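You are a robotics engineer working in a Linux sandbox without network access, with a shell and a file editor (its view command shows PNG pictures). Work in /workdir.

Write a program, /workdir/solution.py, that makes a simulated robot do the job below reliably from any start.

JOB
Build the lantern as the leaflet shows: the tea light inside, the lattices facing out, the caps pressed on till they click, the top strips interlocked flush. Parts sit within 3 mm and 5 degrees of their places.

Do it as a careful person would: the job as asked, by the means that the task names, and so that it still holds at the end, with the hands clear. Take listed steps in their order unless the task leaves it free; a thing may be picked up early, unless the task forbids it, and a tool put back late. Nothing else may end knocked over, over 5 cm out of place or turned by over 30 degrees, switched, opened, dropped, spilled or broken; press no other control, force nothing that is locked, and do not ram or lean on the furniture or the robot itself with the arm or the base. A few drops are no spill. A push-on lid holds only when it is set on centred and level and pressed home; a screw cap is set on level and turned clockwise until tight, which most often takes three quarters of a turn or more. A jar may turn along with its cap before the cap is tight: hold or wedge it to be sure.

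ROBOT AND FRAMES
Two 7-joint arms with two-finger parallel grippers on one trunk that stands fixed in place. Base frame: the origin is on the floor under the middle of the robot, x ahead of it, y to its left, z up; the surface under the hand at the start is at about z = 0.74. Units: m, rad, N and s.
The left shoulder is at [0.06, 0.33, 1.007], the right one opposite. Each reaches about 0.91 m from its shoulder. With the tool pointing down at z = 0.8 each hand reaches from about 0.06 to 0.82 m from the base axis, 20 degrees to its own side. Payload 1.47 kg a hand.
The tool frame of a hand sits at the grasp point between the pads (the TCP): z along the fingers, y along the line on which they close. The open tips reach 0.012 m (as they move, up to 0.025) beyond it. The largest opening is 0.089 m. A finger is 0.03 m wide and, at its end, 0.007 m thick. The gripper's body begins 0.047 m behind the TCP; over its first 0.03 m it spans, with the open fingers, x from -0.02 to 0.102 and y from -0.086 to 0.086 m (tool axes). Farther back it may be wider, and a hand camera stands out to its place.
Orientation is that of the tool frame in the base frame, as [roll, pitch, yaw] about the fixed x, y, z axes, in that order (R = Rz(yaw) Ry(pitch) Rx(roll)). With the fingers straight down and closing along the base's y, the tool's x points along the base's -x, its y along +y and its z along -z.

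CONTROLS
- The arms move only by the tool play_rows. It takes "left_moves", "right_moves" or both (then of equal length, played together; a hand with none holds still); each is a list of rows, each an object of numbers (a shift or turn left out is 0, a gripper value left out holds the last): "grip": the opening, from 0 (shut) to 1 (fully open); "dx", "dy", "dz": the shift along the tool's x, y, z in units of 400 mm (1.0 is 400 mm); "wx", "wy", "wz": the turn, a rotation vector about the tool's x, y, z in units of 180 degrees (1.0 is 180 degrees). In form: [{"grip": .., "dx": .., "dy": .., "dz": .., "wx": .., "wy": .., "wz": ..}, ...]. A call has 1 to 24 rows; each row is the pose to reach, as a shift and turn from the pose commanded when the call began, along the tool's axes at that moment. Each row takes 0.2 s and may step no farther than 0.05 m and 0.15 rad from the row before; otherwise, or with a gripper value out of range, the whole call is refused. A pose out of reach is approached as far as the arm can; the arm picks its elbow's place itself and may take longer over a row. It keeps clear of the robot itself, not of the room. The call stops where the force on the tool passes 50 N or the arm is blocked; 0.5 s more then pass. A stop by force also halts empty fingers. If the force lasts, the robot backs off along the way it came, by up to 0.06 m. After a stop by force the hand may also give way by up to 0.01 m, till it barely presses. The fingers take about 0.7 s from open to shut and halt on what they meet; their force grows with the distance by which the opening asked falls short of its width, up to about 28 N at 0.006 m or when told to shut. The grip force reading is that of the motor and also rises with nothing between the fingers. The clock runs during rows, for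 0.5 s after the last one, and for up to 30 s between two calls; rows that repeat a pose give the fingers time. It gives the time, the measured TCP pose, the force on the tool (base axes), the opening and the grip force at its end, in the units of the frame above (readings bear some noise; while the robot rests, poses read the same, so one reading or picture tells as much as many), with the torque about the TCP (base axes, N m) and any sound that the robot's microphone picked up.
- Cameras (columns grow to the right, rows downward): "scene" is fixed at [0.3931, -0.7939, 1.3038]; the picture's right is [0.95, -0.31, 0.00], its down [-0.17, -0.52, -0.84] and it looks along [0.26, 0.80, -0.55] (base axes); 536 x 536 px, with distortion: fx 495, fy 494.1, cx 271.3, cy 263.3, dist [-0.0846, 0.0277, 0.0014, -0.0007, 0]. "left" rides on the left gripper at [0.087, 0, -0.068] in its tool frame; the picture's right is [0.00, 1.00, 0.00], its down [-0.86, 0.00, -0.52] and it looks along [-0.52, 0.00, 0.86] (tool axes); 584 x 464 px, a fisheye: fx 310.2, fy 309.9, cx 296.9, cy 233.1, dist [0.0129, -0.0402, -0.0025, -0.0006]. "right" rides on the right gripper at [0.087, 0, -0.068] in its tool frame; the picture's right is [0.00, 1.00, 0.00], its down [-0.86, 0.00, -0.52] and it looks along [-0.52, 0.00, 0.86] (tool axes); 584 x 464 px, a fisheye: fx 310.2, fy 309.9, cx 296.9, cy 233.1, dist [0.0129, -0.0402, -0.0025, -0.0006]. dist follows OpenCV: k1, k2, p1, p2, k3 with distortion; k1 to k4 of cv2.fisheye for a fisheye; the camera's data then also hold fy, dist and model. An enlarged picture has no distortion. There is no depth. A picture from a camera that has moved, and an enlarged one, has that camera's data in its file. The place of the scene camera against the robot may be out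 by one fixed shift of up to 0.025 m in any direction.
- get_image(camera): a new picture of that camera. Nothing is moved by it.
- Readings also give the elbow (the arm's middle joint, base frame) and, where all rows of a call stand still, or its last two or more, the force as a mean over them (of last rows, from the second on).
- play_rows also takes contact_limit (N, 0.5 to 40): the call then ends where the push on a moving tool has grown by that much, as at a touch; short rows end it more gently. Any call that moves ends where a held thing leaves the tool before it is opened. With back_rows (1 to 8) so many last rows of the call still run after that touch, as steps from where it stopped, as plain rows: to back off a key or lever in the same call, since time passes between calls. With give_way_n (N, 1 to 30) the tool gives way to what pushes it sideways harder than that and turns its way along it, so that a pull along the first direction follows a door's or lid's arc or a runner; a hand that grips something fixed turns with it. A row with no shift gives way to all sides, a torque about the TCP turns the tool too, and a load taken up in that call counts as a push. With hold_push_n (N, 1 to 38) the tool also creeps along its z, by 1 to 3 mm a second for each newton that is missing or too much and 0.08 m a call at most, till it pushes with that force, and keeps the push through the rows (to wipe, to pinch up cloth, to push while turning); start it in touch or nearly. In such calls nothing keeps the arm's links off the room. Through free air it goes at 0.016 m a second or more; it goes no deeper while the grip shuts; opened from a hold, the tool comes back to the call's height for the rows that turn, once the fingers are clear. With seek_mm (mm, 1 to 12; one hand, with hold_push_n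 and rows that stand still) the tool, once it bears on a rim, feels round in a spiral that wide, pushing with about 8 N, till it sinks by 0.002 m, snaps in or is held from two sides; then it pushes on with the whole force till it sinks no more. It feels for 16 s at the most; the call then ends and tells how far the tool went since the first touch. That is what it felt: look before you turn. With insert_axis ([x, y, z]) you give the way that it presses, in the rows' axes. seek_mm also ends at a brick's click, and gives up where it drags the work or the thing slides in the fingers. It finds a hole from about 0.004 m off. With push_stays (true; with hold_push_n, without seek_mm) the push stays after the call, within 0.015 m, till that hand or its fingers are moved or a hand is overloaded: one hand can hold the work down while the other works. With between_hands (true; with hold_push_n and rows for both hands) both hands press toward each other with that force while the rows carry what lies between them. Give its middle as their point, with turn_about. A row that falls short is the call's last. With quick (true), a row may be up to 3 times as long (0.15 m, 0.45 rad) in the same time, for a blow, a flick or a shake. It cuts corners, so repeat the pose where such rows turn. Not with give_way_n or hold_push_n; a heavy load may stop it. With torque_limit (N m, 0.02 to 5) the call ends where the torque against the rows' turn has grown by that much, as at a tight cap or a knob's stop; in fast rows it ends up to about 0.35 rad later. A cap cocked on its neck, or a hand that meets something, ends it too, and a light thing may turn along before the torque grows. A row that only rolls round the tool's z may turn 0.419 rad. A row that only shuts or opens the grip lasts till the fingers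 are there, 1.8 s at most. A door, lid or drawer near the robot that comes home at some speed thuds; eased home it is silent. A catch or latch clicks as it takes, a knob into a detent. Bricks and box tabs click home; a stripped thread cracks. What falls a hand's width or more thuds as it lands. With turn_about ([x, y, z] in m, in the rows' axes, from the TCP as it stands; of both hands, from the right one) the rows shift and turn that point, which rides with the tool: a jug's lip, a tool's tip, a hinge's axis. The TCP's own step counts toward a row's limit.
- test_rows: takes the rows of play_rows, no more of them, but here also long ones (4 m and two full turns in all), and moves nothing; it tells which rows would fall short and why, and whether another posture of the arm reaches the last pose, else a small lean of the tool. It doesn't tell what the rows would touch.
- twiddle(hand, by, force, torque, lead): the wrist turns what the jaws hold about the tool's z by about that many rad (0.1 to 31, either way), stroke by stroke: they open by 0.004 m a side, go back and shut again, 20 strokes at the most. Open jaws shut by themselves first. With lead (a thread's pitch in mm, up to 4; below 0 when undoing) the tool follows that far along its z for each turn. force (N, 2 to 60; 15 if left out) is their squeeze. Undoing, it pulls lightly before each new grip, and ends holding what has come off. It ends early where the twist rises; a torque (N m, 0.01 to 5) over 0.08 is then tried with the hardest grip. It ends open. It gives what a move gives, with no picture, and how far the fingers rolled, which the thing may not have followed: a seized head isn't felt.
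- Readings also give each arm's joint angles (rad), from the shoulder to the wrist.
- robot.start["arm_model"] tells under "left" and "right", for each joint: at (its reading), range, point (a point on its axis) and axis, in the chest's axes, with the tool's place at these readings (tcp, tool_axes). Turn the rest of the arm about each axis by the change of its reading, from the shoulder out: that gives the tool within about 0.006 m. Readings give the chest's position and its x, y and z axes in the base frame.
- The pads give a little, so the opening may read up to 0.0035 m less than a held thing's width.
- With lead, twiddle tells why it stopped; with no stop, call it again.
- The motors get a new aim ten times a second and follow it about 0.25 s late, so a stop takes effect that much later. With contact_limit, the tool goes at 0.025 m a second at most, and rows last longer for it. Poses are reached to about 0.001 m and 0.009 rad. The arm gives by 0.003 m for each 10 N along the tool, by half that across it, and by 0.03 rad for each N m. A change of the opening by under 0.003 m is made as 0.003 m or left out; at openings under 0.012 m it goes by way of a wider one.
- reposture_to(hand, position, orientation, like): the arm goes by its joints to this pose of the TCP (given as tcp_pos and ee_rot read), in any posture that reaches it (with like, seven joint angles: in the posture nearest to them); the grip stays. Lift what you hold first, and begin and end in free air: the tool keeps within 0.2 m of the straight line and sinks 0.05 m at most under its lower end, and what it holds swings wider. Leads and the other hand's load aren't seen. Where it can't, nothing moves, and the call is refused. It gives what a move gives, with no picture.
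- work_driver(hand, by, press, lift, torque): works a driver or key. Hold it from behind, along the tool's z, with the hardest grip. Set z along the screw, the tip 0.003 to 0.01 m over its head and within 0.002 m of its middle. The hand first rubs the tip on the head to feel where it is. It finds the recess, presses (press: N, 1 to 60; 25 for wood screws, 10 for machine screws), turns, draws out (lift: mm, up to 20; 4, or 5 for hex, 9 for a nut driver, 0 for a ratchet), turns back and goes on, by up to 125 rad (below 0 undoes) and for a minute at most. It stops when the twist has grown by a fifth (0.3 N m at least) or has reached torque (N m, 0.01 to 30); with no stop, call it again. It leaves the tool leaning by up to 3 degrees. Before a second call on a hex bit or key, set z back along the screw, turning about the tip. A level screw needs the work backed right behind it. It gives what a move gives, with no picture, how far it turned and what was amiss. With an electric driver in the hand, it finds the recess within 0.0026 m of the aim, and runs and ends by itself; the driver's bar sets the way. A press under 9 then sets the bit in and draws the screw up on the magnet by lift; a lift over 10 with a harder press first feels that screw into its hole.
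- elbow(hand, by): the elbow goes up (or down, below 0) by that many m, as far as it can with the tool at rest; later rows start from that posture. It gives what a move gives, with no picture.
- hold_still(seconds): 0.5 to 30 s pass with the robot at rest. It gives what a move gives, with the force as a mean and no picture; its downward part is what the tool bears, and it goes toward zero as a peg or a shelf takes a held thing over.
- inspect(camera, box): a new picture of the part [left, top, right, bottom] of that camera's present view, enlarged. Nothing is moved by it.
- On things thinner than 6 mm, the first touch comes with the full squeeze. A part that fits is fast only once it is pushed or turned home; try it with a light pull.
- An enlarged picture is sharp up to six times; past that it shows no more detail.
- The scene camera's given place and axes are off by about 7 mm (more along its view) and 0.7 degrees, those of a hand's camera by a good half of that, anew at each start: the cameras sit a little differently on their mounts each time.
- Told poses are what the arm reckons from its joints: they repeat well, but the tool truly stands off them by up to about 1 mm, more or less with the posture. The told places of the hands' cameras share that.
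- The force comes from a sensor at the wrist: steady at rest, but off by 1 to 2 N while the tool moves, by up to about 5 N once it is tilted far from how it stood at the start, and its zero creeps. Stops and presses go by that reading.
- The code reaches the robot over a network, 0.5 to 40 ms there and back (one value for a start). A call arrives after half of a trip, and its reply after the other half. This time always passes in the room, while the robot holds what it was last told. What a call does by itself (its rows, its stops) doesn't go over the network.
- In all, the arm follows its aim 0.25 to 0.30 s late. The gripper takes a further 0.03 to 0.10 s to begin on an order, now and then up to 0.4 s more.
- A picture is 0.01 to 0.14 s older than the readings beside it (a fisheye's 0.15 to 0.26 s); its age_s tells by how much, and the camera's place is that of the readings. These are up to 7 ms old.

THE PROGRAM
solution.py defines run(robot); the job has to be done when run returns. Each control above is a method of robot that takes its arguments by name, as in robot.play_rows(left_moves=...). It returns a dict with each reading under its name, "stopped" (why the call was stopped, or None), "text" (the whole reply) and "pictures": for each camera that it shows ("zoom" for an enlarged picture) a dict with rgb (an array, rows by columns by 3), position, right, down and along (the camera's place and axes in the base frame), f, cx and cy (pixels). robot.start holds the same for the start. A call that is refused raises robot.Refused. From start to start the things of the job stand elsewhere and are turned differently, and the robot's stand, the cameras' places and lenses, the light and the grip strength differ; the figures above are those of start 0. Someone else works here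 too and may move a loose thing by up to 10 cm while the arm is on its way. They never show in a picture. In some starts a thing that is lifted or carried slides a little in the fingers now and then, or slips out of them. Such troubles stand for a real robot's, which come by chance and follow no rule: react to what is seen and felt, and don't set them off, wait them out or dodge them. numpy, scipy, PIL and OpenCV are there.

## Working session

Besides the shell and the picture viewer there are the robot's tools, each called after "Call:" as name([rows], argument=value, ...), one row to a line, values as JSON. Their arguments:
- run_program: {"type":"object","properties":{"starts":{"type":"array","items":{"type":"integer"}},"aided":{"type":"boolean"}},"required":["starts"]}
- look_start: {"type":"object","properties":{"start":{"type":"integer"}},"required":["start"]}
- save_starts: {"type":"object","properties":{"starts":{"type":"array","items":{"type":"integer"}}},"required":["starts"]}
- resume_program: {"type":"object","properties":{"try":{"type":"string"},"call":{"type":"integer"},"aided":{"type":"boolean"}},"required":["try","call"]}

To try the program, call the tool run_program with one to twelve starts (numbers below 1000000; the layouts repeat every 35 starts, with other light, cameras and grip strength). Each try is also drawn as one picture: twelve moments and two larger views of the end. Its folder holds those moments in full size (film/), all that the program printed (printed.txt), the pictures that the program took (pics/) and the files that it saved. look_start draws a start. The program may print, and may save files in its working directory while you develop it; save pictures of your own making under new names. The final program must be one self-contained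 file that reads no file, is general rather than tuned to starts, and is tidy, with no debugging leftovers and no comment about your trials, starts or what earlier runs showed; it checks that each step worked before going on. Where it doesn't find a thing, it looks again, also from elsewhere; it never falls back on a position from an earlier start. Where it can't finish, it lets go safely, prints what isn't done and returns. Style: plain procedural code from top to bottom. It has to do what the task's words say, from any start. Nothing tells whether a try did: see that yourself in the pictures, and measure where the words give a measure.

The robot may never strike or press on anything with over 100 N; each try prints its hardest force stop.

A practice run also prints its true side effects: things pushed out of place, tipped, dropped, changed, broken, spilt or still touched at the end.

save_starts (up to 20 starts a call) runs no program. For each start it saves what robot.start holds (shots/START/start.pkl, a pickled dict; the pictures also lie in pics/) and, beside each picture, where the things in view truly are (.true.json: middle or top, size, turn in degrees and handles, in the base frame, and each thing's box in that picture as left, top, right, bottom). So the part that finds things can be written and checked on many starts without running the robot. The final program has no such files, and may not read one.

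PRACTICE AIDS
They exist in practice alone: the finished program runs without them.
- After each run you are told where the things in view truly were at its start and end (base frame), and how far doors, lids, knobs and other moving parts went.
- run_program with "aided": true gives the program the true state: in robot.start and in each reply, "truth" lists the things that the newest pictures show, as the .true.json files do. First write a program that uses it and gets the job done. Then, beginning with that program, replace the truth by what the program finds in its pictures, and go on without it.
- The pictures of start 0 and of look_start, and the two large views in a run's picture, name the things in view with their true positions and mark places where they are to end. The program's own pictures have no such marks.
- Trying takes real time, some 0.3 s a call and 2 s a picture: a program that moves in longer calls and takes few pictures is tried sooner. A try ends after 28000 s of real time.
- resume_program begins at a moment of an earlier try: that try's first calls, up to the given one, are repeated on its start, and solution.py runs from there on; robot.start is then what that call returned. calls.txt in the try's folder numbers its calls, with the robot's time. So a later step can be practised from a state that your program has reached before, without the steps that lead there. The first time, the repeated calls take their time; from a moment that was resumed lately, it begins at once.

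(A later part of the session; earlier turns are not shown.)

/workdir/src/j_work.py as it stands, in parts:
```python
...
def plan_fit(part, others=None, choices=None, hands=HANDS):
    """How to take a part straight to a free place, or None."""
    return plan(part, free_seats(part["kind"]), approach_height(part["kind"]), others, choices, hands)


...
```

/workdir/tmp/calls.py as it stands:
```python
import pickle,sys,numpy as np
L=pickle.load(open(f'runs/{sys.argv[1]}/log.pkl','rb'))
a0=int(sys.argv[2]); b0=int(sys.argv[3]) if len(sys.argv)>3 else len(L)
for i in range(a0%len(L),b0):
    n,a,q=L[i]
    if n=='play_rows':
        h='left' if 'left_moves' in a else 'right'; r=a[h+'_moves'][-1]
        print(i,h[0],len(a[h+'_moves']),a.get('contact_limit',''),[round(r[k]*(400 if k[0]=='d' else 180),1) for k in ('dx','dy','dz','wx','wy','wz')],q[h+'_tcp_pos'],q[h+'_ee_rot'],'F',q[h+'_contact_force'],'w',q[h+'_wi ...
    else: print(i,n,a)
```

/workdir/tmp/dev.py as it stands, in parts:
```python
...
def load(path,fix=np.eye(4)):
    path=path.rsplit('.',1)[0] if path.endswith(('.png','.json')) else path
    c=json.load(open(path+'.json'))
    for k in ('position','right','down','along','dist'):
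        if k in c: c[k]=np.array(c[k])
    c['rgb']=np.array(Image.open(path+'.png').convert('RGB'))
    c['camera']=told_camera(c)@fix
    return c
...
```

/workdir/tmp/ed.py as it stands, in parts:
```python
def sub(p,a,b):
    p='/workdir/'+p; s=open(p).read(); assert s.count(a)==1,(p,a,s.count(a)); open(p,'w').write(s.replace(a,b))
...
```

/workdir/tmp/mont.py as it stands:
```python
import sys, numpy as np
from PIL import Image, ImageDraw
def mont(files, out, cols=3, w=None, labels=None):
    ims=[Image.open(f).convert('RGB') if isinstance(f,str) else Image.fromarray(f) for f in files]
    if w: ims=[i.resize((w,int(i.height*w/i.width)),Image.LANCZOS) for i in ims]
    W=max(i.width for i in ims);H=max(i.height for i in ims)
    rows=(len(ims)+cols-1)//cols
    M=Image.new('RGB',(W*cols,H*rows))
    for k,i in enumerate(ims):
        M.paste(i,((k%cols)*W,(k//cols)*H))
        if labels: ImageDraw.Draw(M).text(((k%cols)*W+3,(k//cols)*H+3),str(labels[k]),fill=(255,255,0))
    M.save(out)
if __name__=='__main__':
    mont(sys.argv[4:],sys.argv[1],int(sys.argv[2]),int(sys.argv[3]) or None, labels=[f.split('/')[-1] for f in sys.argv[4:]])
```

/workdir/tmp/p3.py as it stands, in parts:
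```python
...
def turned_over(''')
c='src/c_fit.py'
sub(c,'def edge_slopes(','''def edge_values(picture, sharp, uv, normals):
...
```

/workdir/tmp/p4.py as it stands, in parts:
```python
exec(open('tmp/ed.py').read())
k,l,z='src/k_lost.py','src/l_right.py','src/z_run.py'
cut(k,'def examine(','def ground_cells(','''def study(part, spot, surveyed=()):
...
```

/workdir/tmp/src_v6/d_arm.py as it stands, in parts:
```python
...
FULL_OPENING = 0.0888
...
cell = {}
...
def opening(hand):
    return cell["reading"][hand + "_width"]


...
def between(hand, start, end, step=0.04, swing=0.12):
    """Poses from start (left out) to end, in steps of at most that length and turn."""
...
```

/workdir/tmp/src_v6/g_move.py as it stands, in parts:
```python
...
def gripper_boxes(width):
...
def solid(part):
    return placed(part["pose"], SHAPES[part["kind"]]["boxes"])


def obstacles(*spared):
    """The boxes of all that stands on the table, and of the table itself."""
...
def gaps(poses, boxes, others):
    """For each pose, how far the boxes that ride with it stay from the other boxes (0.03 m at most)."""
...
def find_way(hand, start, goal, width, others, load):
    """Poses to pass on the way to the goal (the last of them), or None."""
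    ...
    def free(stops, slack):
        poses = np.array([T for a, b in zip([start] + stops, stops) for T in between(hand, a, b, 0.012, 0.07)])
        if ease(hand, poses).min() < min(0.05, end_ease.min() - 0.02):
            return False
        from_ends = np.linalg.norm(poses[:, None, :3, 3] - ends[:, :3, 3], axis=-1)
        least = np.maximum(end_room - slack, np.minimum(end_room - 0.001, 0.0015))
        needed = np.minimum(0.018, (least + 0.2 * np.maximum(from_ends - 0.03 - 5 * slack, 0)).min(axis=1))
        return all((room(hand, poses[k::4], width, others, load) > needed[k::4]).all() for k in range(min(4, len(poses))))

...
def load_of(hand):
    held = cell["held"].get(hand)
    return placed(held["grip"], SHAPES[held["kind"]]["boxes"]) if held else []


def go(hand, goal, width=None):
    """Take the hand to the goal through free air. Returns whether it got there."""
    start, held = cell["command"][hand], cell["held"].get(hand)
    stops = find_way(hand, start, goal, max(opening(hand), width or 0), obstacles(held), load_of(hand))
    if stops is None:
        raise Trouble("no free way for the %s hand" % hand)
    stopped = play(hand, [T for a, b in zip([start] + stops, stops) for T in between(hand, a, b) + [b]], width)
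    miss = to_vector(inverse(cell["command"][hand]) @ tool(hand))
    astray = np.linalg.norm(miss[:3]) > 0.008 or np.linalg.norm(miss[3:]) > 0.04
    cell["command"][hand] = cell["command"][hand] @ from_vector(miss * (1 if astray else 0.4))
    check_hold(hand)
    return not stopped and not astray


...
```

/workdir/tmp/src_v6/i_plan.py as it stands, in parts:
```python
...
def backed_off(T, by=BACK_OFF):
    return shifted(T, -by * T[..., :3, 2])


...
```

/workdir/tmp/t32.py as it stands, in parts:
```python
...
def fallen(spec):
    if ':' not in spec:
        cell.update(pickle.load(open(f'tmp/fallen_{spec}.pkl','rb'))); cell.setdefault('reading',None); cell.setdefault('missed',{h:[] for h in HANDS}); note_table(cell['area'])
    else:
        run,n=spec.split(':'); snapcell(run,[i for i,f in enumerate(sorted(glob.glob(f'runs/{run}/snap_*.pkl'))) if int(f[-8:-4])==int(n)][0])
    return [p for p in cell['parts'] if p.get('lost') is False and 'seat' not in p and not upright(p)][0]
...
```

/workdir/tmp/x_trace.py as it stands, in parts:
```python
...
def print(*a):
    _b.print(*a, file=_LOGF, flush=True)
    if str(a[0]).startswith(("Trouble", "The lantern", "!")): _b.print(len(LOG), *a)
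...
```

```bash
cd /workdir && grep -n "" runs/034_start142/trace.txt | sed -n '/call 408/,/call 466/p' | cut -c1-150 | grep -v "filling" | head -30; grep -n "" runs/034_start142/trace.txt | sed -n '/call 636/,$p' | grep -v "filling\|align\|down\|seat\|width\|unwind" | cut -c1-150 | head -75
```

```text
265:== call 408 step t=980 wall=1504
266:    #69 frame m=0.99 [13.91  1.38 -1.54 -0.08 -0.02  0.32]
267:  touched 10.860524103328384
268:Trouble: the fingers met something over the frame
269:== call 413 step t=990 wall=1514
270:    #70 frame m=0.42 [ 7.52 12.02 -1.56 -0.25 -0.02  0.19]
271:Trouble: the frame is not where it was
272:== call 415 step t=991 wall=1516
273:  unwind right [-2.22  0.99  2.24  1.84 -0.78  1.94  0.67] 1.0
274:  spots [[0.524, 0.547, 0.779], [0.521, 0.624, 0.936], [0.866, 0.455, 0.924]] [92.44 10.97  5.96]
280:  fits [1.03 1.03 1.03 1.03 1.03 1.03 1.03 1.03] 1.03
281:    #71 frame m=1.03 [ 0.  0.  0.  0.  0. -0.]
282:    #72 frame m=1.03 [ 0.  0.  0.  0.  0. -0.]
283:    #73 frame m=1.03 [ 0.  0.  0.  0.  0. -0.]
284:    #74 frame m=1.03 [ 0.  0.  0.  0.  0. -0.]
285:found frame 1.03 [0.5257, 0.5474, 0.7486] [0. 0. 1.] False
286:    #75 frame m=0.98 [ 0.08 -0.41 -0.99  0.07 -0.08  0.09]
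287:  width 0.028 [-0.9, 0.0, 1.0] 28.2
288:frame left 0
289:Trouble: the frame is not in the fingers
290:== call 466 step t=1125 wall=1647
417:== call 636 step t=1444 wall=2063
419:  spots [[0.851, -0.361, 0.75], [0.437, -0.687, 0.909], [0.851, 0.133, 0.807]] [20.26 11.41  6.02]
426:  fits [0.98 0.97 0.97 0.97 0.97 0.97 0.97 0.96] 0.98
427:    #106 lower_strip m=0.98 [-0.  0.  0. -0.  0.  0.]
428:    #107 lower_strip m=0.98 [-0.  0.  0. -0.  0.  0.]
429:    #108 lower_strip m=0.98 [-0.  0.  0. -0.  0.  0.]
430:    #109 lower_strip m=0.98 [-0.  0.  0. -0.  0.  0.]
431:found lower strip 0.98 [0.8535, -0.3616, 0.7456] [-0. -1. -0.] False
432:aside lower strip right 0.54 [ 0.85 -0.35] [ 0.53 -0.04] [1. 0. 0.]
433:    #110 lower_strip m=0.96 [ 1.1   2.92  3.21 -0.06  0.23 -0.63]
435:    #111 lower_strip m=0.83 [ 1.13  0.44  1.19 -0.1  -0.03  0.04]
436:    #111 lower_strip m=0.91 [ 1.68  0.35  2.75 -0.14 -2.42  0.02]
439:  fits [1.   1.   1.   1.   1.   1.   1.   0.99] 1.0
440:    #112 lower_strip m=1.00 [ 0.  0. -0.  0. -0. -0.]
441:    #113 lower_strip m=1.00 [ 0.  0. -0.  0. -0. -0.]
442:    #114 lower_strip m=1.00 [ 0.  0. -0.  0. -0. -0.]
443:    #115 lower_strip m=1.00 [ 0.  0. -0.  0. -0. -0.]
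444:found lower strip 1.0 [0.5205, -0.0516, 0.7976] [-1. -0.  0.] False
445:== call 707 step t=1627 wall=2243
446:    #116 lower_strip m=0.38 [-4.6   2.75  0.24 -2.39 -0.39 -5.54]
447:Trouble: the lower strip is not where it was
448:== call 710 step t=1650 wall=2255
449:  spots [[0.45, -0.015, 0.757], [0.433, -0.673, 0.914], [0.495, -0.062, 0.766]] [23.75  9.64  9.22]
456:  fits [0.97 0.97 0.97 0.97 0.88 0.88 0.88 0.71] 0.97
457:    #117 lower_strip m=0.97 [ 0.  0.  0.  0. -0. -0.]
458:    #118 lower_strip m=0.97 [ 0.  0.  0.  0. -0. -0.]
459:    #119 lower_strip m=0.97 [ 0.  0.  0.  0. -0. -0.]
460:    #120 lower_strip m=0.97 [ 0.  0.  0.  0. -0. -0.]
461:found lower strip 0.97 [0.4641, -0.0285, 0.755] [ 0.21 -0.97  0.12] True
462:aside lower strip right 0.2 [ 0.46 -0.03] [ 0.43 -0.06] [1. 0. 0.]
463:    #121 lower_strip m=0.93 [ 0.05 -0.18 -0.2  -2.33  0.11  0.69]
465:    #122 lower_strip m=0.87 [-0.75  0.46 -0.89  0.2   1.13 -0.09]
467:  fits [1.03 1.03 1.03 1.03 1.03 1.03 1.03 1.03] 1.03
468:    #123 lower_strip m=1.03 [ 0.  0.  0. -0.  0.  0.]
469:    #124 lower_strip m=1.03 [ 0.  0.  0. -0.  0.  0.]
470:    #125 lower_strip m=1.03 [ 0.  0.  0. -0.  0.  0.]
471:    #126 lower_strip m=1.03 [ 0.  0.  0. -0.  0.  0.]
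472:found lower strip 1.03 [0.4391, -0.071, 0.7976] [ 1. -0.  0.] False
473:== call 787 step t=1858 wall=2445
474:    #127 lower_strip m=0.40 [ 0.99 10.33  0.15 -1.25 -0.08  6.8 ]
475:Trouble: the lower strip is not where it was
476:== call 790 step t=1880 wall=2458
477:  spots [[0.399, -0.112, 0.751], [0.435, -0.692, 0.902], [0.851, 0.135, 0.808]] [23.38 10.71  5.52]
483:  fits [0.92 0.92 0.92 0.92 0.91 0.91 0.91 0.67] 0.92
484:    #128 lower_strip m=0.92 [-0.  0.  0. -0. -0. -0.]
485:    #129 lower_strip m=0.92 [-0.  0.  0. -0. -0. -0.]
486:    #130 lower_strip m=0.92 [-0.  0.  0. -0. -0. -0.]
487:    #131 lower_strip m=0.92 [-0.  0.  0. -0. -0. -0.]
488:found lower strip 0.92 [0.3926, -0.116, 0.7456] [-0.  1.  0.] False
489:aside lower strip right 0.53 [ 0.39 -0.11] [ 0.51 -0.04] [1. 0. 0.]
491:    #132 lower_strip m=0.96 [-0.32 -0.01  2.78  0.71 -0.06  0.12]
493:    #133 lower_strip m=0.92 [ 0.64  0.95  0.29 -0.16  0.11 -0.01]
496:  fits [0.98 0.98 0.98 0.98 0.98 0.97 0.97 0.97] 0.98
497:    #134 lower_strip m=0.98 [ 0.  0.  0.  0. -0. -0.]
498:    #135 lower_strip m=0.98 [ 0.  0.  0.  0. -0. -0.]
499:    #136 lower_strip m=0.98 [ 0.  0.  0.  0. -0. -0.]
500:    #137 lower_strip m=0.98 [ 0.  0.  0.  0. -0. -0.]
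501:found lower strip 0.98 [0.5175, -0.0287, 0.7976] [ 1.  0. -0.] False
502:== call 864 step t=2085 wall=2666
503:    #138 lower_strip m=0.91 [-0.91  1.6  -2.01 -0.05  0.31  0.13]
505:lower strip left 1
506:    #139 lantern m=0.89 [-0.11  1.17 -1.82 -0.06  0.06 -0.01]
507:    #139 lantern m=0.98 [ 0.    0.02 -0.1  -0.01 -0.04 -0.03]
508:    #139 lower_strip m=0.95 [-0.49  0.89 -0.04  0.09  0.01 -0.13]
510:    #140 lantern m=0.90 [ 0.22 -0.55 -1.98 -0.13  0.04 -0.05]
511:    #140 lantern m=0.98 [ 0.02  0.02 -0.12 -0.01 -0.05 -0.01]
512:    #140 lower_strip m=0.97 [-0.48  1.02 -0.1   0.   -0.25  0.03]
515:    #141 lantern m=0.88 [-0.12  0.01 -1.67 -0.1   0.06  0.03]
516:    #141 lantern m=0.99 [ 0.02  0.    0.03 -0.08 -0.04  0.02]
517:    #141 lower_strip m=0.96 [-0.36 -0.29 -0.68  0.01  0.13 -0.05]
519:== call 882 step t=2130 wall=2710
520:    #142 lower_strip m=0.95 [-1.25  1.88 -2.02  0.06  0.02  0.89]
521:  side lower strip 44
522:    #143 lower_strip m=0.90 [ 0.52 -2.09 -2.26  0.06  0.2  -0.03]
524:lower strip left 3
```

```bash
cd /workdir && python3 tmp/mont.py tmp/m.png 4 440 runs/034_start142/ov_11[3-6].jpg runs/034_start142/ov_12[4-7].jpg runs/034_start142/ov_13[5-8].jpg; python3 tmp/calls.py 034_start142 703 711; python3 tmp/calls.py 034_start142 783 791
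```

```text
703 inspect {'camera': 'right', 'box': [108, 51, 437, 380]}
704 r 17  [-73.8, 580.2, -189.1, -0.0, -0.1, 25.0] [0.33, -0.5998, 1.1199] [-3.137, 0.004, -0.703] F [-0.2, 0.3, -0.2] w 0.0889  
705 l 18  [-246.0, 598.7, 191.0, 0.1, 0.0, -34.8] [0.5278, -0.0159, 0.9293] [-3.138, 0.0, 1.311] F [-0.2, 0.4, 0.2] w 0.0889  
706 inspect {'camera': 'left', 'box': [102, 42, 442, 383]}
707 l 24  [-52.2, -16.4, 61.3, 24.0, 37.1, 121.1] [0.4982, -0.0624, 0.8673] [-2.513, 0.063, -0.871] F [0.0, 0.6, 0.1] w 0.0217  
708 l 17  [13.4, 51.7, 12.1, 17.6, -19.5, 82.7] [0.4784, -0.0921, 0.8268] [3.138, 1.046, -2.365] F [-0.1, 0.4, 0.0] w 0.0217  
709 inspect {'camera': 'left', 'box': [158, 110, 427, 380]}
710 l 24  [-287.5, 340.8, 86.5, -29.8, 25.0, -96.8] [0.393, 0.3029, 1.0335] [-2.698, -0.08, -0.628] F [0.1, 0.3, 0.0] w 0.0217  
783 l 19  [506.7, -480.6, -74.3, -11.4, -1.0, 19.9] [0.3307, 0.6001, 1.12] [-3.14, -0.002, 0.703] F [-0.2, 0.3, 0.1] w 0.0886  
784 r 24  [-230.6, -397.1, 152.7, -2.0, -12.3, -151.6] [0.4096, -0.1477, 0.9676] [-2.997, 0.063, 1.956] F [0.0, 0.1, -0.2] w 0.0889  
785 r 7  [99.4, 65.1, 22.7, 2.3, -0.2, -38.0] [0.4292, -0.0352, 0.9293] [-2.95, -0.053, 2.611] F [-0.1, 0.2, -0.1] w 0.0889  
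786 inspect {'camera': 'right', 'box': [117, 26, 468, 377]}
787 r 24  [-56.5, -13.5, 65.4, 27.2, 36.9, 114.0] [0.4618, -0.0848, 0.8645] [-2.527, 0.26, 0.55] F [0.0, 0.5, 0.0] w 0.0217  
788 r 15  [10.9, 49.0, 9.3, 16.9, -16.8, 68.8] [0.481, -0.1135, 0.8272] [3.135, 1.046, -0.794] F [0.1, 0.0, 0.2] w 0.0217  
789 inspect {'camera': 'right', 'box': [167, 118, 423, 374]}
790 r 19  [-155.9, 294.8, -274.3, -5.9, 86.1, -41.9] [0.385, -0.4337, 1.0997] [-3.054, -0.546, -0.171] F [-0.1, 0.3, -0.8] w 0.0889  
```

View /workdir/tmp/m.png

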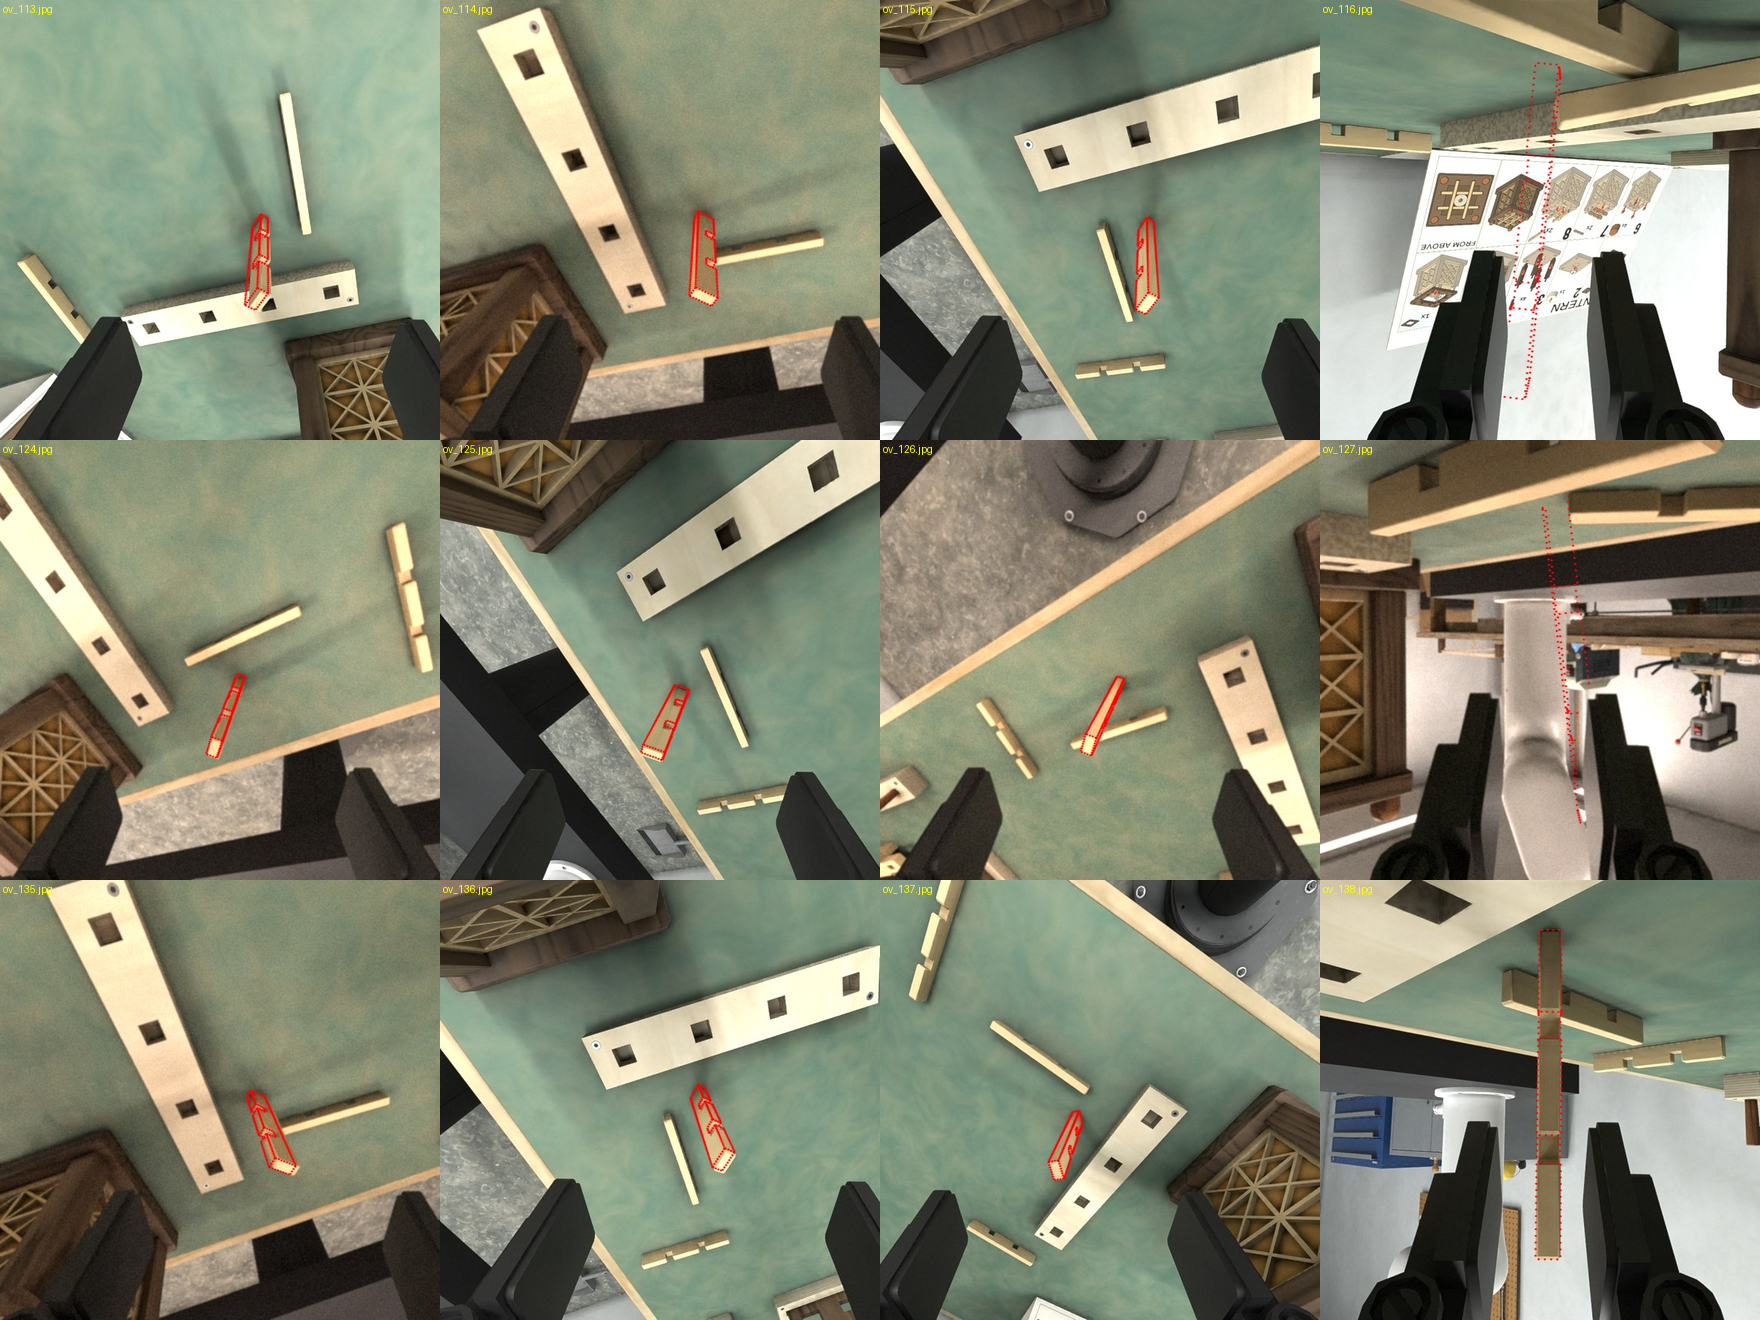

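```bash
cd /workdir && cat > tmp/t45.py <<'EOF'
exec(open('tmp/t32.py').read().split("if __name__")[0])
for spec,hand in (('034_start142:707','left'),('034_start142:787','right'),('034_start142:864','left')):
    P=fallen(spec); ch=plan_fit(P); print(spec,ch['hand'],ch['grasp']['width']); hand=ch['hand']
    start=cell['command'][hand]; goal=backed_off(P['pose']@ch['grasp']['closing']); others=obstacles()
    stops=find_way(hand,start,goal,FULL_OPENING if opening(hand)>0.08 else opening(hand),others,[])
    poses=np.array([T for a,b in zip([start]+stops,stops) for T in between(hand,a,b)]); print(len(stops),len(poses))
    for w in (FULL_OPENING,ch['grasp']['width']): print((gaps(poses,gripper_boxes(w),solid(P))*1000).round().astype(int))
EOF
timeout 300 python3 tmp/t45.py
```

```text
034_start142:707 left 0.022
1 40
[30 30 30 30 30 30 30 30 30 30 29 27 25 23 24 26 29 30 30 30 30 30 30 30 28 26 25 24 23 22 22 22 23 24 27 30 30 30 30 30]
[30 30 30 30 30 30 30 27 24 21 18 15 12 10  8  6  4  2  1  0  3  5  3  0 -2 -5 -6 -6 -5 -4 -3 -1  1  4  7 10 13 16 19 21]
034_start142:787 right 0.022
1 38
[30 30 30 30 30 30 30 30 30 30 30 30 30 30 30 30 30 30 30 30 30 30 30 30 29 28 28 27 27 27 28 29 30 30 30 30 30 30]
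[30 30 30 30 30 30 30 27 24 21 17 14 10  8  6  4  2  1  2  4  5  3  1 -1 -3 -4 -5 -5 -4 -1  2  5  8 10 13 16 19 21]
034_start142:864 left 0.022
1 35
[30 30 30 30 30 30 30 30 30 30 30 30 30 30 30 30 30 30 30 30 30 30 30 28 27 26 25 25 26 27 29 30 30 30 30]
[30 30 30 30 30 30 29 27 24 22 20 17 15 13 12 10  9 10 10  8  5  2  1  0 -1 -1 -2 -1  1  4  7 10 13 15 17]
```

```bash
cd /workdir && cat > tmp/p.py <<'EOF'
exec(open('tmp/ed.py').read())
c,e,k,l='src/c_fit.py','src/e_map.py','src/k_lost.py','src/l_right.py'
sub(g,'''    stops = find_way(hand, start, goal, max(opening(hand), width or 0), obstacles(held), load_of(hand))
''','''    closing = [] if width is None or width > opening(hand) else gripper_boxes(width)[6:]
    stops = find_way(hand, start, goal, max(opening(hand), width or 0), obstacles(held), load_of(hand) + closing)
''')
sub(g,'''np.linalg.norm(poses[:, None, :3, 3] - ends[:, :3, 3], axis=-1)''','''np.linalg.norm((poses[:, None] - ends) * (0.07, 0.07, 0.07, 1), axis=(-2, -1))''')
EOF
python3 tmp/p.py; sed -i 's/opening(hand),others,\[\])/opening(hand),others,gripper_boxes(0.022)[6:])/' tmp/t45.py; timeout 300 python3 tmp/t45.py; paste -d'\n' /dev/null tmp/o1.txt | grep -v '^$'; cat tmp/o2.txt
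```

```text
034_start142:707 left 0.022
3 43
[30 30 30 30 30 30 30 30 30 30 30 30 30 30 30 30 30 30 30 30 30 30 30 30 30 30 30 30 30 30 30 30 30 30 30 30 30 30 30 30 30 30 30]
[30 30 30 30 30 30 30 30 30 30 30 30 30 30 30 29 28 27 26 26 26 25 25 25 25 25 25 25 25 26 26 27 28 28 29 30 30 30 30 30 30 21 21]
034_start142:787 right 0.022
3 41
[30 30 30 30 30 30 30 30 30 30 30 30 30 30 30 30 30 30 30 30 30 30 30 30 30 30 30 30 30 30 30 30 30 30 30 30 30 30 30 30 30]
[30 30 30 30 30 30 30 30 30 30 30 30 30 30 29 28 28 27 25 25 25 24 24 24 24 24 25 25 26 26 27 28 28 29 30 30 30 30 30 21 21]
034_start142:864 left 0.022
3 39
[30 30 30 30 30 30 30 30 30 30 30 30 30 30 30 30 30 30 30 30 30 30 30 30 30 30 30 30 30 30 30 30 30 30 30 30 30 30 30]
[30 30 30 30 30 30 30 30 30 30 30 30 30 30 30 30 30 30 30 30 30 30 30 30 30 30 30 30 30 30 30 30 30 30 30 30 30 19 17]
034_start142   3 post         *0.65  -0.03  -0.12  0.49   | *0.63  -0.03  -0.12  0.49  
032_start142   3 post         *0.55  -0.03  -0.11  0.38   | *0.54  -0.04  -0.11  0.38  
```

```bash
cd /workdir && python3 - <<'EOF'
import pickle,glob,numpy as np
for f in sorted(glob.glob('runs/03[2-4]*/log.pkl')):
    L=pickle.load(open(f,'rb'))
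    for n,(name,a,q) in enumerate(L):
        s=q.get('stopped')
        if s and 'contact_limit' not in a and 'held thing' not in s: print(f.split('/')[1],n+1,name,s[:150])
        elif s and ('50' in s or 'blocked' in s): print(f.split('/')[1],n+1,name,'CL',s[:150])
EOF
grep -n -B12 "does not get there" runs/034_start179/trace.txt | cut -c1-150
```

```text
032_start147 409 play_rows CL stopped in row 4 (left hand): the force on the tool passed its limit at 50 N (the readings are from after the stop); the commanded pose is now the mea
032_start147 444 play_rows CL stopped in row 2 (left hand): the force on the tool passed its limit at 50 N (the readings are from after the stop); the commanded pose is now the mea
032_start157 399 play_rows CL stopped in row 2 (left hand): the force on the tool passed its limit at 50 N (the readings are from after the stop); the commanded pose is now the mea
034_start143 162 play_rows stopped in row 24 (right hand): the force on the tool passed its limit at 56 N (the readings are from after the stop); the commanded pose is now the m
034_start143 231 play_rows stopped in row 4 (left hand): the force on the tool passed its limit at 50 N (the readings are from after the stop); the commanded pose is now the mea
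034_start155 429 play_rows CL stopped in row 3 (left hand): the force on the tool passed its limit at 50 N (the readings are from after the stop); the commanded pose is now the mea
034_start179 165 play_rows stopped in row 13 (left hand): the arm was blocked; the commanded pose is now the measured one
034_start179 171 play_rows stopped in row 5 (left hand): the arm was blocked (forearm on something outside); the commanded pose is now the measured one
78-  grooves [  0.   0. -10.   0.]
79-  post 0
80-found post 1.0 [0.7381, 0.1292, 0.752] [-1. -0. -0.] False
81-aside post left 0.13 [0.74 0.06] [0.66 0.05] [0. 0. 1.]
82-    #18 post m=0.89 [-0.74 -1.95 -1.43 -0.29  0.59  0.35]
83-  width 0.022 [0.0, -0.4, -0.4] 27.9
84-  unwind left [-2.64  0.62  2.25  1.89 -0.47  1.67  0.37] 1.0
85-  unwind left [-2.64  0.62  2.25  1.89 -0.47  1.67  0.37] 0.5
86-  unwind left [-2.64  0.62  2.25  1.89 -0.47  1.67  0.37] 0.25
87-  unwind left [-2.43  0.79  2.22  1.87 -0.62  1.78  0.52] 1.0
88-  unwind left [-2.43  0.79  2.22  1.87 -0.62  1.78  0.52] 0.5
89-  unwind left [-2.43  0.79  2.22  1.87 -0.62  1.78  0.52] 0.25
90:Trouble: the left hand does not get there
```

```bash
cd /workdir && python3 tmp/calls.py 034_start179 158 182; sed -n 90,104p runs/034_start179/trace.txt | cut -c1-150; echo; python3 tmp/calls.py 034_start143 158 166;  python3 tmp/calls.py 034_start143 226 234; echo; python3 tmp/calls.py 034_start155 424 433;  python3 tmp/calls.py 032_start147 405 411; python3 tmp/calls.py 032_start157 395 401
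```

```text
158 inspect {'camera': 'left', 'box': [156, 47, 423, 314]}
159 l 2  [-2.4, 0.2, 10.4, -0.2, 0.2, -0.2] [0.7376, 0.1464, 0.7989] [3.142, 0.527, 1.589] F [0.1, -0.1, -0.4] w 0.036  
160 l 6 5 [-0.1, -0.0, 30.0, 0.0, 0.0, 0.0] [0.7385, 0.1313, 0.7725] [-3.14, 0.527, 1.589] F [0.1, -0.1, -0.7] w 0.036  
161 l 1  [0.0, 0.0, 0.0, 0.0, 0.0, 0.0] [0.7386, 0.1312, 0.7729] [3.14, 0.518, 1.588] F [0.0, -0.4, -0.4] w 0.022  
162 l 5 10 [-11.0, 0.0, -19.1, 0.0, 0.0, 0.0] [0.738, 0.1315, 0.7947] [3.14, 0.518, 1.588] F [0.3, -0.1, -1.1] w 0.022  
163 l 24  [-64.8, -54.0, -32.0, -21.3, -12.9, 121.1] [0.6853, 0.0901, 0.855] [2.346, -0.417, -0.372] F [0.2, -0.2, -1.4] w 0.022  
164 l 13  [-21.3, 13.7, 25.2, -5.1, 8.8, 58.2] [0.6601, 0.0699, 0.845] [-3.133, -1.052, -1.581] F [0.2, -0.1, -1.0] w 0.022  ['the left forearm leant on something, up to 37 N', 'stops so far: 1', 'stopped in row 13 (left hand): the arm was blocked; the commanded pose is now the measured one']
165 l 24  [-19.2, 283.2, -511.4, 49.7, -34.0, -103.0] [0.3773, 0.5247, 1.0814] [3.003, 0.054, 0.37] F [0.0, 0.0, -0.8] w 0.022  ['stops so far: 1']
166 l 5  [-18.6, -81.5, -50.2, 7.4, 4.4, -18.6] [0.3299, 0.6009, 1.1199] [3.136, 0.002, 0.698] F [0.2, 0.0, -0.9] w 0.022  ['stops so far: 1']
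167 reposture_to {'hand': 'left', 'position': [0.33, 0.6, 1.12], 'orientation': [3.141592653589793, 0.0, 0.7000000000000002], 'like': [-1.97775, 0.36724999999999997, 1.8522500000000002, 1.88875, -0.28850000000000003, 1.64, 0.27525]}
168 reposture_to {'hand': 'left', 'position': [0.33, 0.6, 1.12], 'orientation': [3.141592653589793, 0.0, 0.7000000000000002], 'like': [-1.8217499999999998, 0.494, 1.8275000000000001, 1.87825, -0.40475, 1.72025, 0.3915]}
169 l 24  [-76.5, 530.4, 238.8, -57.8, 16.3, 102.9] [0.614, 0.1458, 0.8818] [2.761, -0.836, -1.077] F [0.0, -0.1, -1.3] w 0.022  ['stops so far: 1']
170 l 5  [30.1, -39.6, 84.2, -1.4, 8.5, 18.6] [0.6547, 0.0811, 0.8493] [3.068, -1.024, -1.487] F [0.2, -0.2, -0.6] w 0.022  ['the left forearm leant on something, up to 55 N', 'stops so far: 2', 'stopped in row 5 (left hand): the arm was blocked (forearm on something outside); the commanded pose is now the measured one']
171 l 24  [-31.5, -61.6, -22.0, 23.3, -9.7, -125.1] [0.7152, 0.1168, 0.8311] [2.581, 0.396, 0.569] F [0.3, 0.0, -1.5] w 0.022  ['the left forearm leant on something, up to 5 N', 'stops so far: 2']
172 l 12  [41.0, -11.5, 20.2, 3.4, 8.0, -51.7] [0.7393, 0.1326, 0.7931] [3.14, 0.522, 1.59] F [0.3, 0.0, -1.2] w 0.022  ['stops so far: 2']
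173 l 6 4 [13.0, -0.0, 22.5, 0.0, 0.0, 0.0] [0.7394, 0.1325, 0.7728] [3.14, 0.522, 1.59] F [0.1, -0.1, -0.4] w 0.022  ['stops so far: 2', "stopped in row 6 (left hand): the force on the tool changed by as much as was asked; the commanded pose now lies on the row's line, as far along as th"]
174 l 1  [0.0, 0.0, 0.0, 0.0, 0.0, 0.0] [0.7394, 0.1325, 0.7727] [3.14, 0.522, 1.59] F [0.2, 0.0, -0.6] w 0.036  ['stops so far: 2']
175 l 5  [-0.0, 0.0, -40.0, 0.0, 0.0, 0.0] [0.7391, 0.1522, 0.8078] [3.14, 0.522, 1.59] F [-0.1, 0.1, -0.8] w 0.036  ['stops so far: 2']
176 l 24  [210.2, -393.4, -506.4, 6.7, 40.1, 49.2] [0.3351, 0.578, 1.1389] [3.124, -0.229, 0.751] F [-0.1, 0.4, -0.5] w 0.036  ['stops so far: 2']
177 l 5  [5.5, -19.9, 22.6, 0.4, -13.1, 2.7] [0.3291, 0.5996, 1.1178] [3.138, 0.0, 0.703] F [0.1, 0.0, -0.7] w 0.036  ['stops so far: 2']
178 r 11  [-99.4, -180.8, 19.9, 13.5, 28.8, -29.9] [0.3703, -0.3976, 1.0999] [-3.047, -0.544, -0.19] F [0.2, -0.1, 0.2] w 0.0887  ['stops so far: 2']
179 get_image {'camera': 'right'}
180 r 20  [150.8, -4.8, 138.8, -25.2, -15.0, 98.1] [0.5707, -0.4185, 1.0604] [-3.045, 0.034, -1.907] F [0.4, 0.4, 0.2] w 0.0887  ['stops so far: 2']
181 get_image {'camera': 'right'}
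Trouble: the left hand does not get there
== call 171 step t=424 wall=639
  unwind right [-1.44 -0.37  0.51  1.92  0.18  1.55 -0.26] 1.0
  unwind left [-2.69  0.59  2.28  1.89 -0.44  1.66  0.34] 1.0
  spots [[0.739, 0.122, 0.76], [0.881, 0.045, 0.81], [0.944, 0.28, 0.92]] [51.32 11.87  6.06]
  filling 0.61 4
  filling 0.24 4
  filling -0.15 29
  filling -0.04 29
  filling 0.71 4
  fits [0.99 0.99 0.99 0.99 0.99 0.96 0.96 0.96] 0.99
    #19 post m=0.99 [ 0.  0. -0.  0. -0.  0.]
    #20 post m=0.99 [ 0.  0. -0.  0. -0.  0.]
    #21 post m=0.99 [ 0.  0. -0.  0. -0.  0.]
    #22 post m=0.99 [ 0.  0. -0.  0. -0.  0.]

158 inspect {'camera': 'left', 'box': [169, 117, 390, 339]}
159 l 24  [-320.5, 339.4, -275.0, -3.4, -12.9, -149.6] [0.3364, 0.5164, 1.0865] [3.115, -0.016, 0.27] F [0.1, 0.0, 0.6] w 0.0888  
160 l 5  [14.7, -81.7, -35.5, 1.6, -0.5, -25.0] [0.3282, 0.6002, 1.1198] [3.141, -0.002, 0.705] F [-0.2, -0.2, 0.5] w 0.0888  
161 r 24  [-283.7, -466.4, 266.7, -32.5, -0.5, -130.7] [0.4145, -0.1295, 0.8794] [2.893, 0.358, 1.337] F [-0.6, -5.8, 0.2] w 0.0356  ['stops so far: 1, the hardest at 56 N', 'stopped in row 24 (right hand): the force on the tool passed its limit at 56 N (the readings are from after the stop); the commanded pose is now the m']
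162 r 22  [-531.3, 40.3, -49.7, 29.8, -1.6, 117.1] [0.3334, -0.6009, 1.1202] [3.141, 0.003, -0.689] F [-0.2, -0.1, 0.0] w 0.0388  ['stops so far: 1, the hardest at 56 N']
163 r 24  [-276.6, -446.5, 118.1, -26.8, 2.9, -129.6] [0.4051, -0.0799, 1.0025] [2.953, 0.323, 1.574] F [-0.1, -0.3, -0.2] w 0.0356  ['stops so far: 1, the hardest at 56 N']
164 r 11  [164.5, -7.3, 151.2, 0.4, -9.1, -24.5] [0.4272, 0.0282, 0.8076] [3.14, 0.525, 2.019] F [-0.3, -0.4, 0.1] w 0.0356  ['stops so far: 1, the hardest at 56 N']
165 inspect {'camera': 'right', 'box': [149, 34, 424, 310]}
226 l 7 5 [0.0, 0.0, 30.0, 0.0, 0.0, 0.0] [0.6099, 0.2292, 0.854] [-3.142, -0.002, -1.565] F [0.1, -0.3, 0.5] w 0.02  ['stops so far: 1, the hardest at 56 N']
227 l 1  [0.0, 0.0, 0.0, 0.0, 0.0, 0.0] [0.6101, 0.2293, 0.8537] [-3.138, -0.002, -1.567] F [1.0, -0.1, 0.3] w 0.006  ['stops so far: 1, the hardest at 56 N']
228 l 5 10 [-0.0, -0.0, -22.0, 0.0, 0.0, 0.0] [0.6105, 0.2294, 0.8762] [-3.14, -0.002, -1.567] F [0.4, 0.2, 0.4] w 0.006  ['stops so far: 1, the hardest at 56 N']
229 l 5  [-0.2, -0.1, -150.0, -0.0, 0.0, 0.0] [0.6095, 0.2292, 0.9796] [3.14, -0.002, -1.563] F [0.1, 0.2, -0.3] w 0.0  ['stops so far: 1, the hardest at 56 N', 'stopped in row 3 (left hand): the held thing left the tool; the commanded pose is now the measured one']
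230 l 4  [-0.5, 0.0, 103.4, 0.1, -0.1, 0.5] [0.6091, 0.2301, 0.8857] [3.137, 0.0, -1.569] F [0.3, -0.7, 3.0] w 0.0  ['stops so far: 2, the hardest at 56 N', 'stopped in row 4 (left hand): the force on the tool passed its limit at 50 N (the readings are from after the stop); the commanded pose is now the mea']
231 l 20  [-370.4, 279.5, -233.0, 0.1, 0.3, -130.0] [0.3304, 0.6002, 1.1209] [-3.14, 0.0, 0.7] F [0.2, -0.2, 0.7] w 0.0  ['stops so far: 2, the hardest at 56 N']
232 r 11  [-99.1, -180.9, 20.3, 13.3, 28.9, -29.9] [0.37, -0.3981, 1.1] [-3.042, -0.541, -0.19] F [-0.2, -0.2, 0.0] w 0.0888  ['stops so far: 2, the hardest at 56 N']
233 get_image {'camera': 'right'}

424 l 5  [32.7, -96.5, 93.0, -0.1, 0.1, -0.1] [0.4848, 0.4003, 0.8086] [3.142, 0.003, -1.573] F [-0.2, -0.1, -0.1] w 0.0  
425 inspect {'camera': 'left', 'box': [204, 109, 474, 379]}
426 l 14 3 [0.0, 0.0, 40.0, 0.0, 0.0, 0.0] [0.4851, 0.4005, 0.7784] [3.142, 0.003, -1.573] F [-0.2, -0.2, 0.2] w 0.0  ["stopped in row 13 (left hand): the force on the tool changed by as much as was asked; the commanded pose now lies on the row's line, as far along as t"]
427 l 6 15 [3.4, -40.3, 0.0, 0.0, -0.1, 0.1] [0.5259, 0.3964, 0.7734] [3.142, 0.005, -1.573] F [-1.6, -0.2, 7.3] w 0.0  
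428 l 6 15 [-39.5, -41.7, 0.1, 0.0, 0.0, 0.0] [0.542, 0.405, 0.7702] [3.14, 0.002, -1.573] F [-0.2, -0.2, -0.1] w 0.0  ['stops so far: 1, the hardest at 50 N', 'stopped in row 3 (left hand): the force on the tool passed its limit at 50 N (the readings are from after the stop); the commanded pose is now the mea']
429 l 5  [-0.1, 0.1, -40.0, 0.0, 0.0, 0.0] [0.5414, 0.4055, 0.8105] [3.142, 0.003, -1.573] F [-0.2, 0.0, 0.0] w 0.0  ['stops so far: 1, the hardest at 50 N']
430 l 9  [-31.2, -48.0, -74.1, -27.3, 21.1, -14.6] [0.5898, 0.4364, 0.8844] [2.609, -0.284, -1.234] F [-0.4, -0.3, -0.8] w 0.0888  ['stops so far: 1, the hardest at 50 N']
431 inspect {'camera': 'left', 'box': [92, 15, 479, 402]}
432 l 22  [-74.8, 69.8, 15.9, 25.4, 44.1, -74.4] [0.4992, 0.4868, 0.8838] [2.606, -0.284, 0.339] F [-0.5, -0.2, -0.9] w 0.0888  ['stops so far: 1, the hardest at 50 N']
405 inspect {'camera': 'left', 'box': [135, 22, 524, 411]}
406 l 9  [-34.2, -17.5, 78.1, -11.4, -1.6, 14.9] [0.471, 0.3259, 0.8113] [-3.138, -0.003, -1.567] F [0.3, 0.3, -0.3] w 0.0  
407 l 14 3 [-0.0, 0.1, 40.0, 0.0, 0.0, 0.0] [0.4712, 0.3248, 0.782] [-3.138, -0.003, -1.566] F [0.3, 0.1, 0.0] w 0.0  ["stopped in row 12 (left hand): the force on the tool changed by as much as was asked; the commanded pose now lies on the row's line, as far along as t"]
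408 l 6 15 [0.5, 39.6, -0.1, 0.1, 0.1, -0.2] [0.4635, 0.3259, 0.7807] [-3.136, -0.002, -1.566] F [0.3, 0.9, 1.5] w 0.0  ['stops so far: 1, the hardest at 50 N', 'stopped in row 4 (left hand): the force on the tool passed its limit at 50 N (the readings are from after the stop); the commanded pose is now the mea']
409 l 5  [0.1, -0.2, -40.0, 0.0, 0.0, 0.0] [0.4634, 0.3252, 0.8201] [-3.135, -0.002, -1.566] F [0.3, 0.2, -0.5] w 0.0  ['stops so far: 1, the hardest at 50 N']
410 l 9  [-19.9, -70.2, -63.5, -27.7, 20.8, -14.4] [0.5322, 0.3455, 0.8844] [2.607, -0.288, -1.232] F [0.1, 0.2, -1.0] w 0.0887  ['stops so far: 1, the hardest at 50 N']
395 l 6 15 [23.0, -41.6, 7.0, 0.0, 0.0, 0.0] [0.7837, 0.501, 0.7739] [3.138, -0.297, 0.527] F [-1.8, -2.3, 7.5] w 0.0  
396 l 6 15 [9.8, -49.6, 3.0, 0.0, 0.0, 0.0] [0.7691, 0.55, 0.774] [3.138, -0.304, 0.529] F [0.5, -1.5, 8.1] w 0.0  
397 l 6 15 [-7.2, -59.9, -2.2, 0.0, 0.0, 0.0] [0.732, 0.6003, 0.7739] [3.14, -0.302, 0.529] F [-2.0, -0.8, 10.6] w 0.0  
398 l 6 15 [7.3, -51.1, 2.2, 0.0, 0.0, 0.0] [0.725, 0.608, 0.7679] [3.141, -0.292, 0.531] F [0.3, 0.0, -0.1] w 0.0  ['stops so far: 1, the hardest at 50 N', 'stopped in row 2 (left hand): the force on the tool passed its limit at 50 N (the readings are from after the stop); the commanded pose is now the mea']
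399 l 5  [11.5, 0.0, -38.3, 0.0, 0.0, 0.0] [0.7255, 0.6082, 0.8091] [-3.141, -0.293, 0.531] F [0.0, -0.3, 0.0] w 0.0  ['stops so far: 1, the hardest at 50 N']
400 l 7  [34.4, -56.4, -79.2, -23.2, -7.7, 12.0] [0.7059, 0.662, 0.895] [2.791, -0.201, 0.293] F [0.1, -0.2, 0.5] w 0.0888  ['stops so far: 1, the hardest at 50 N']
```

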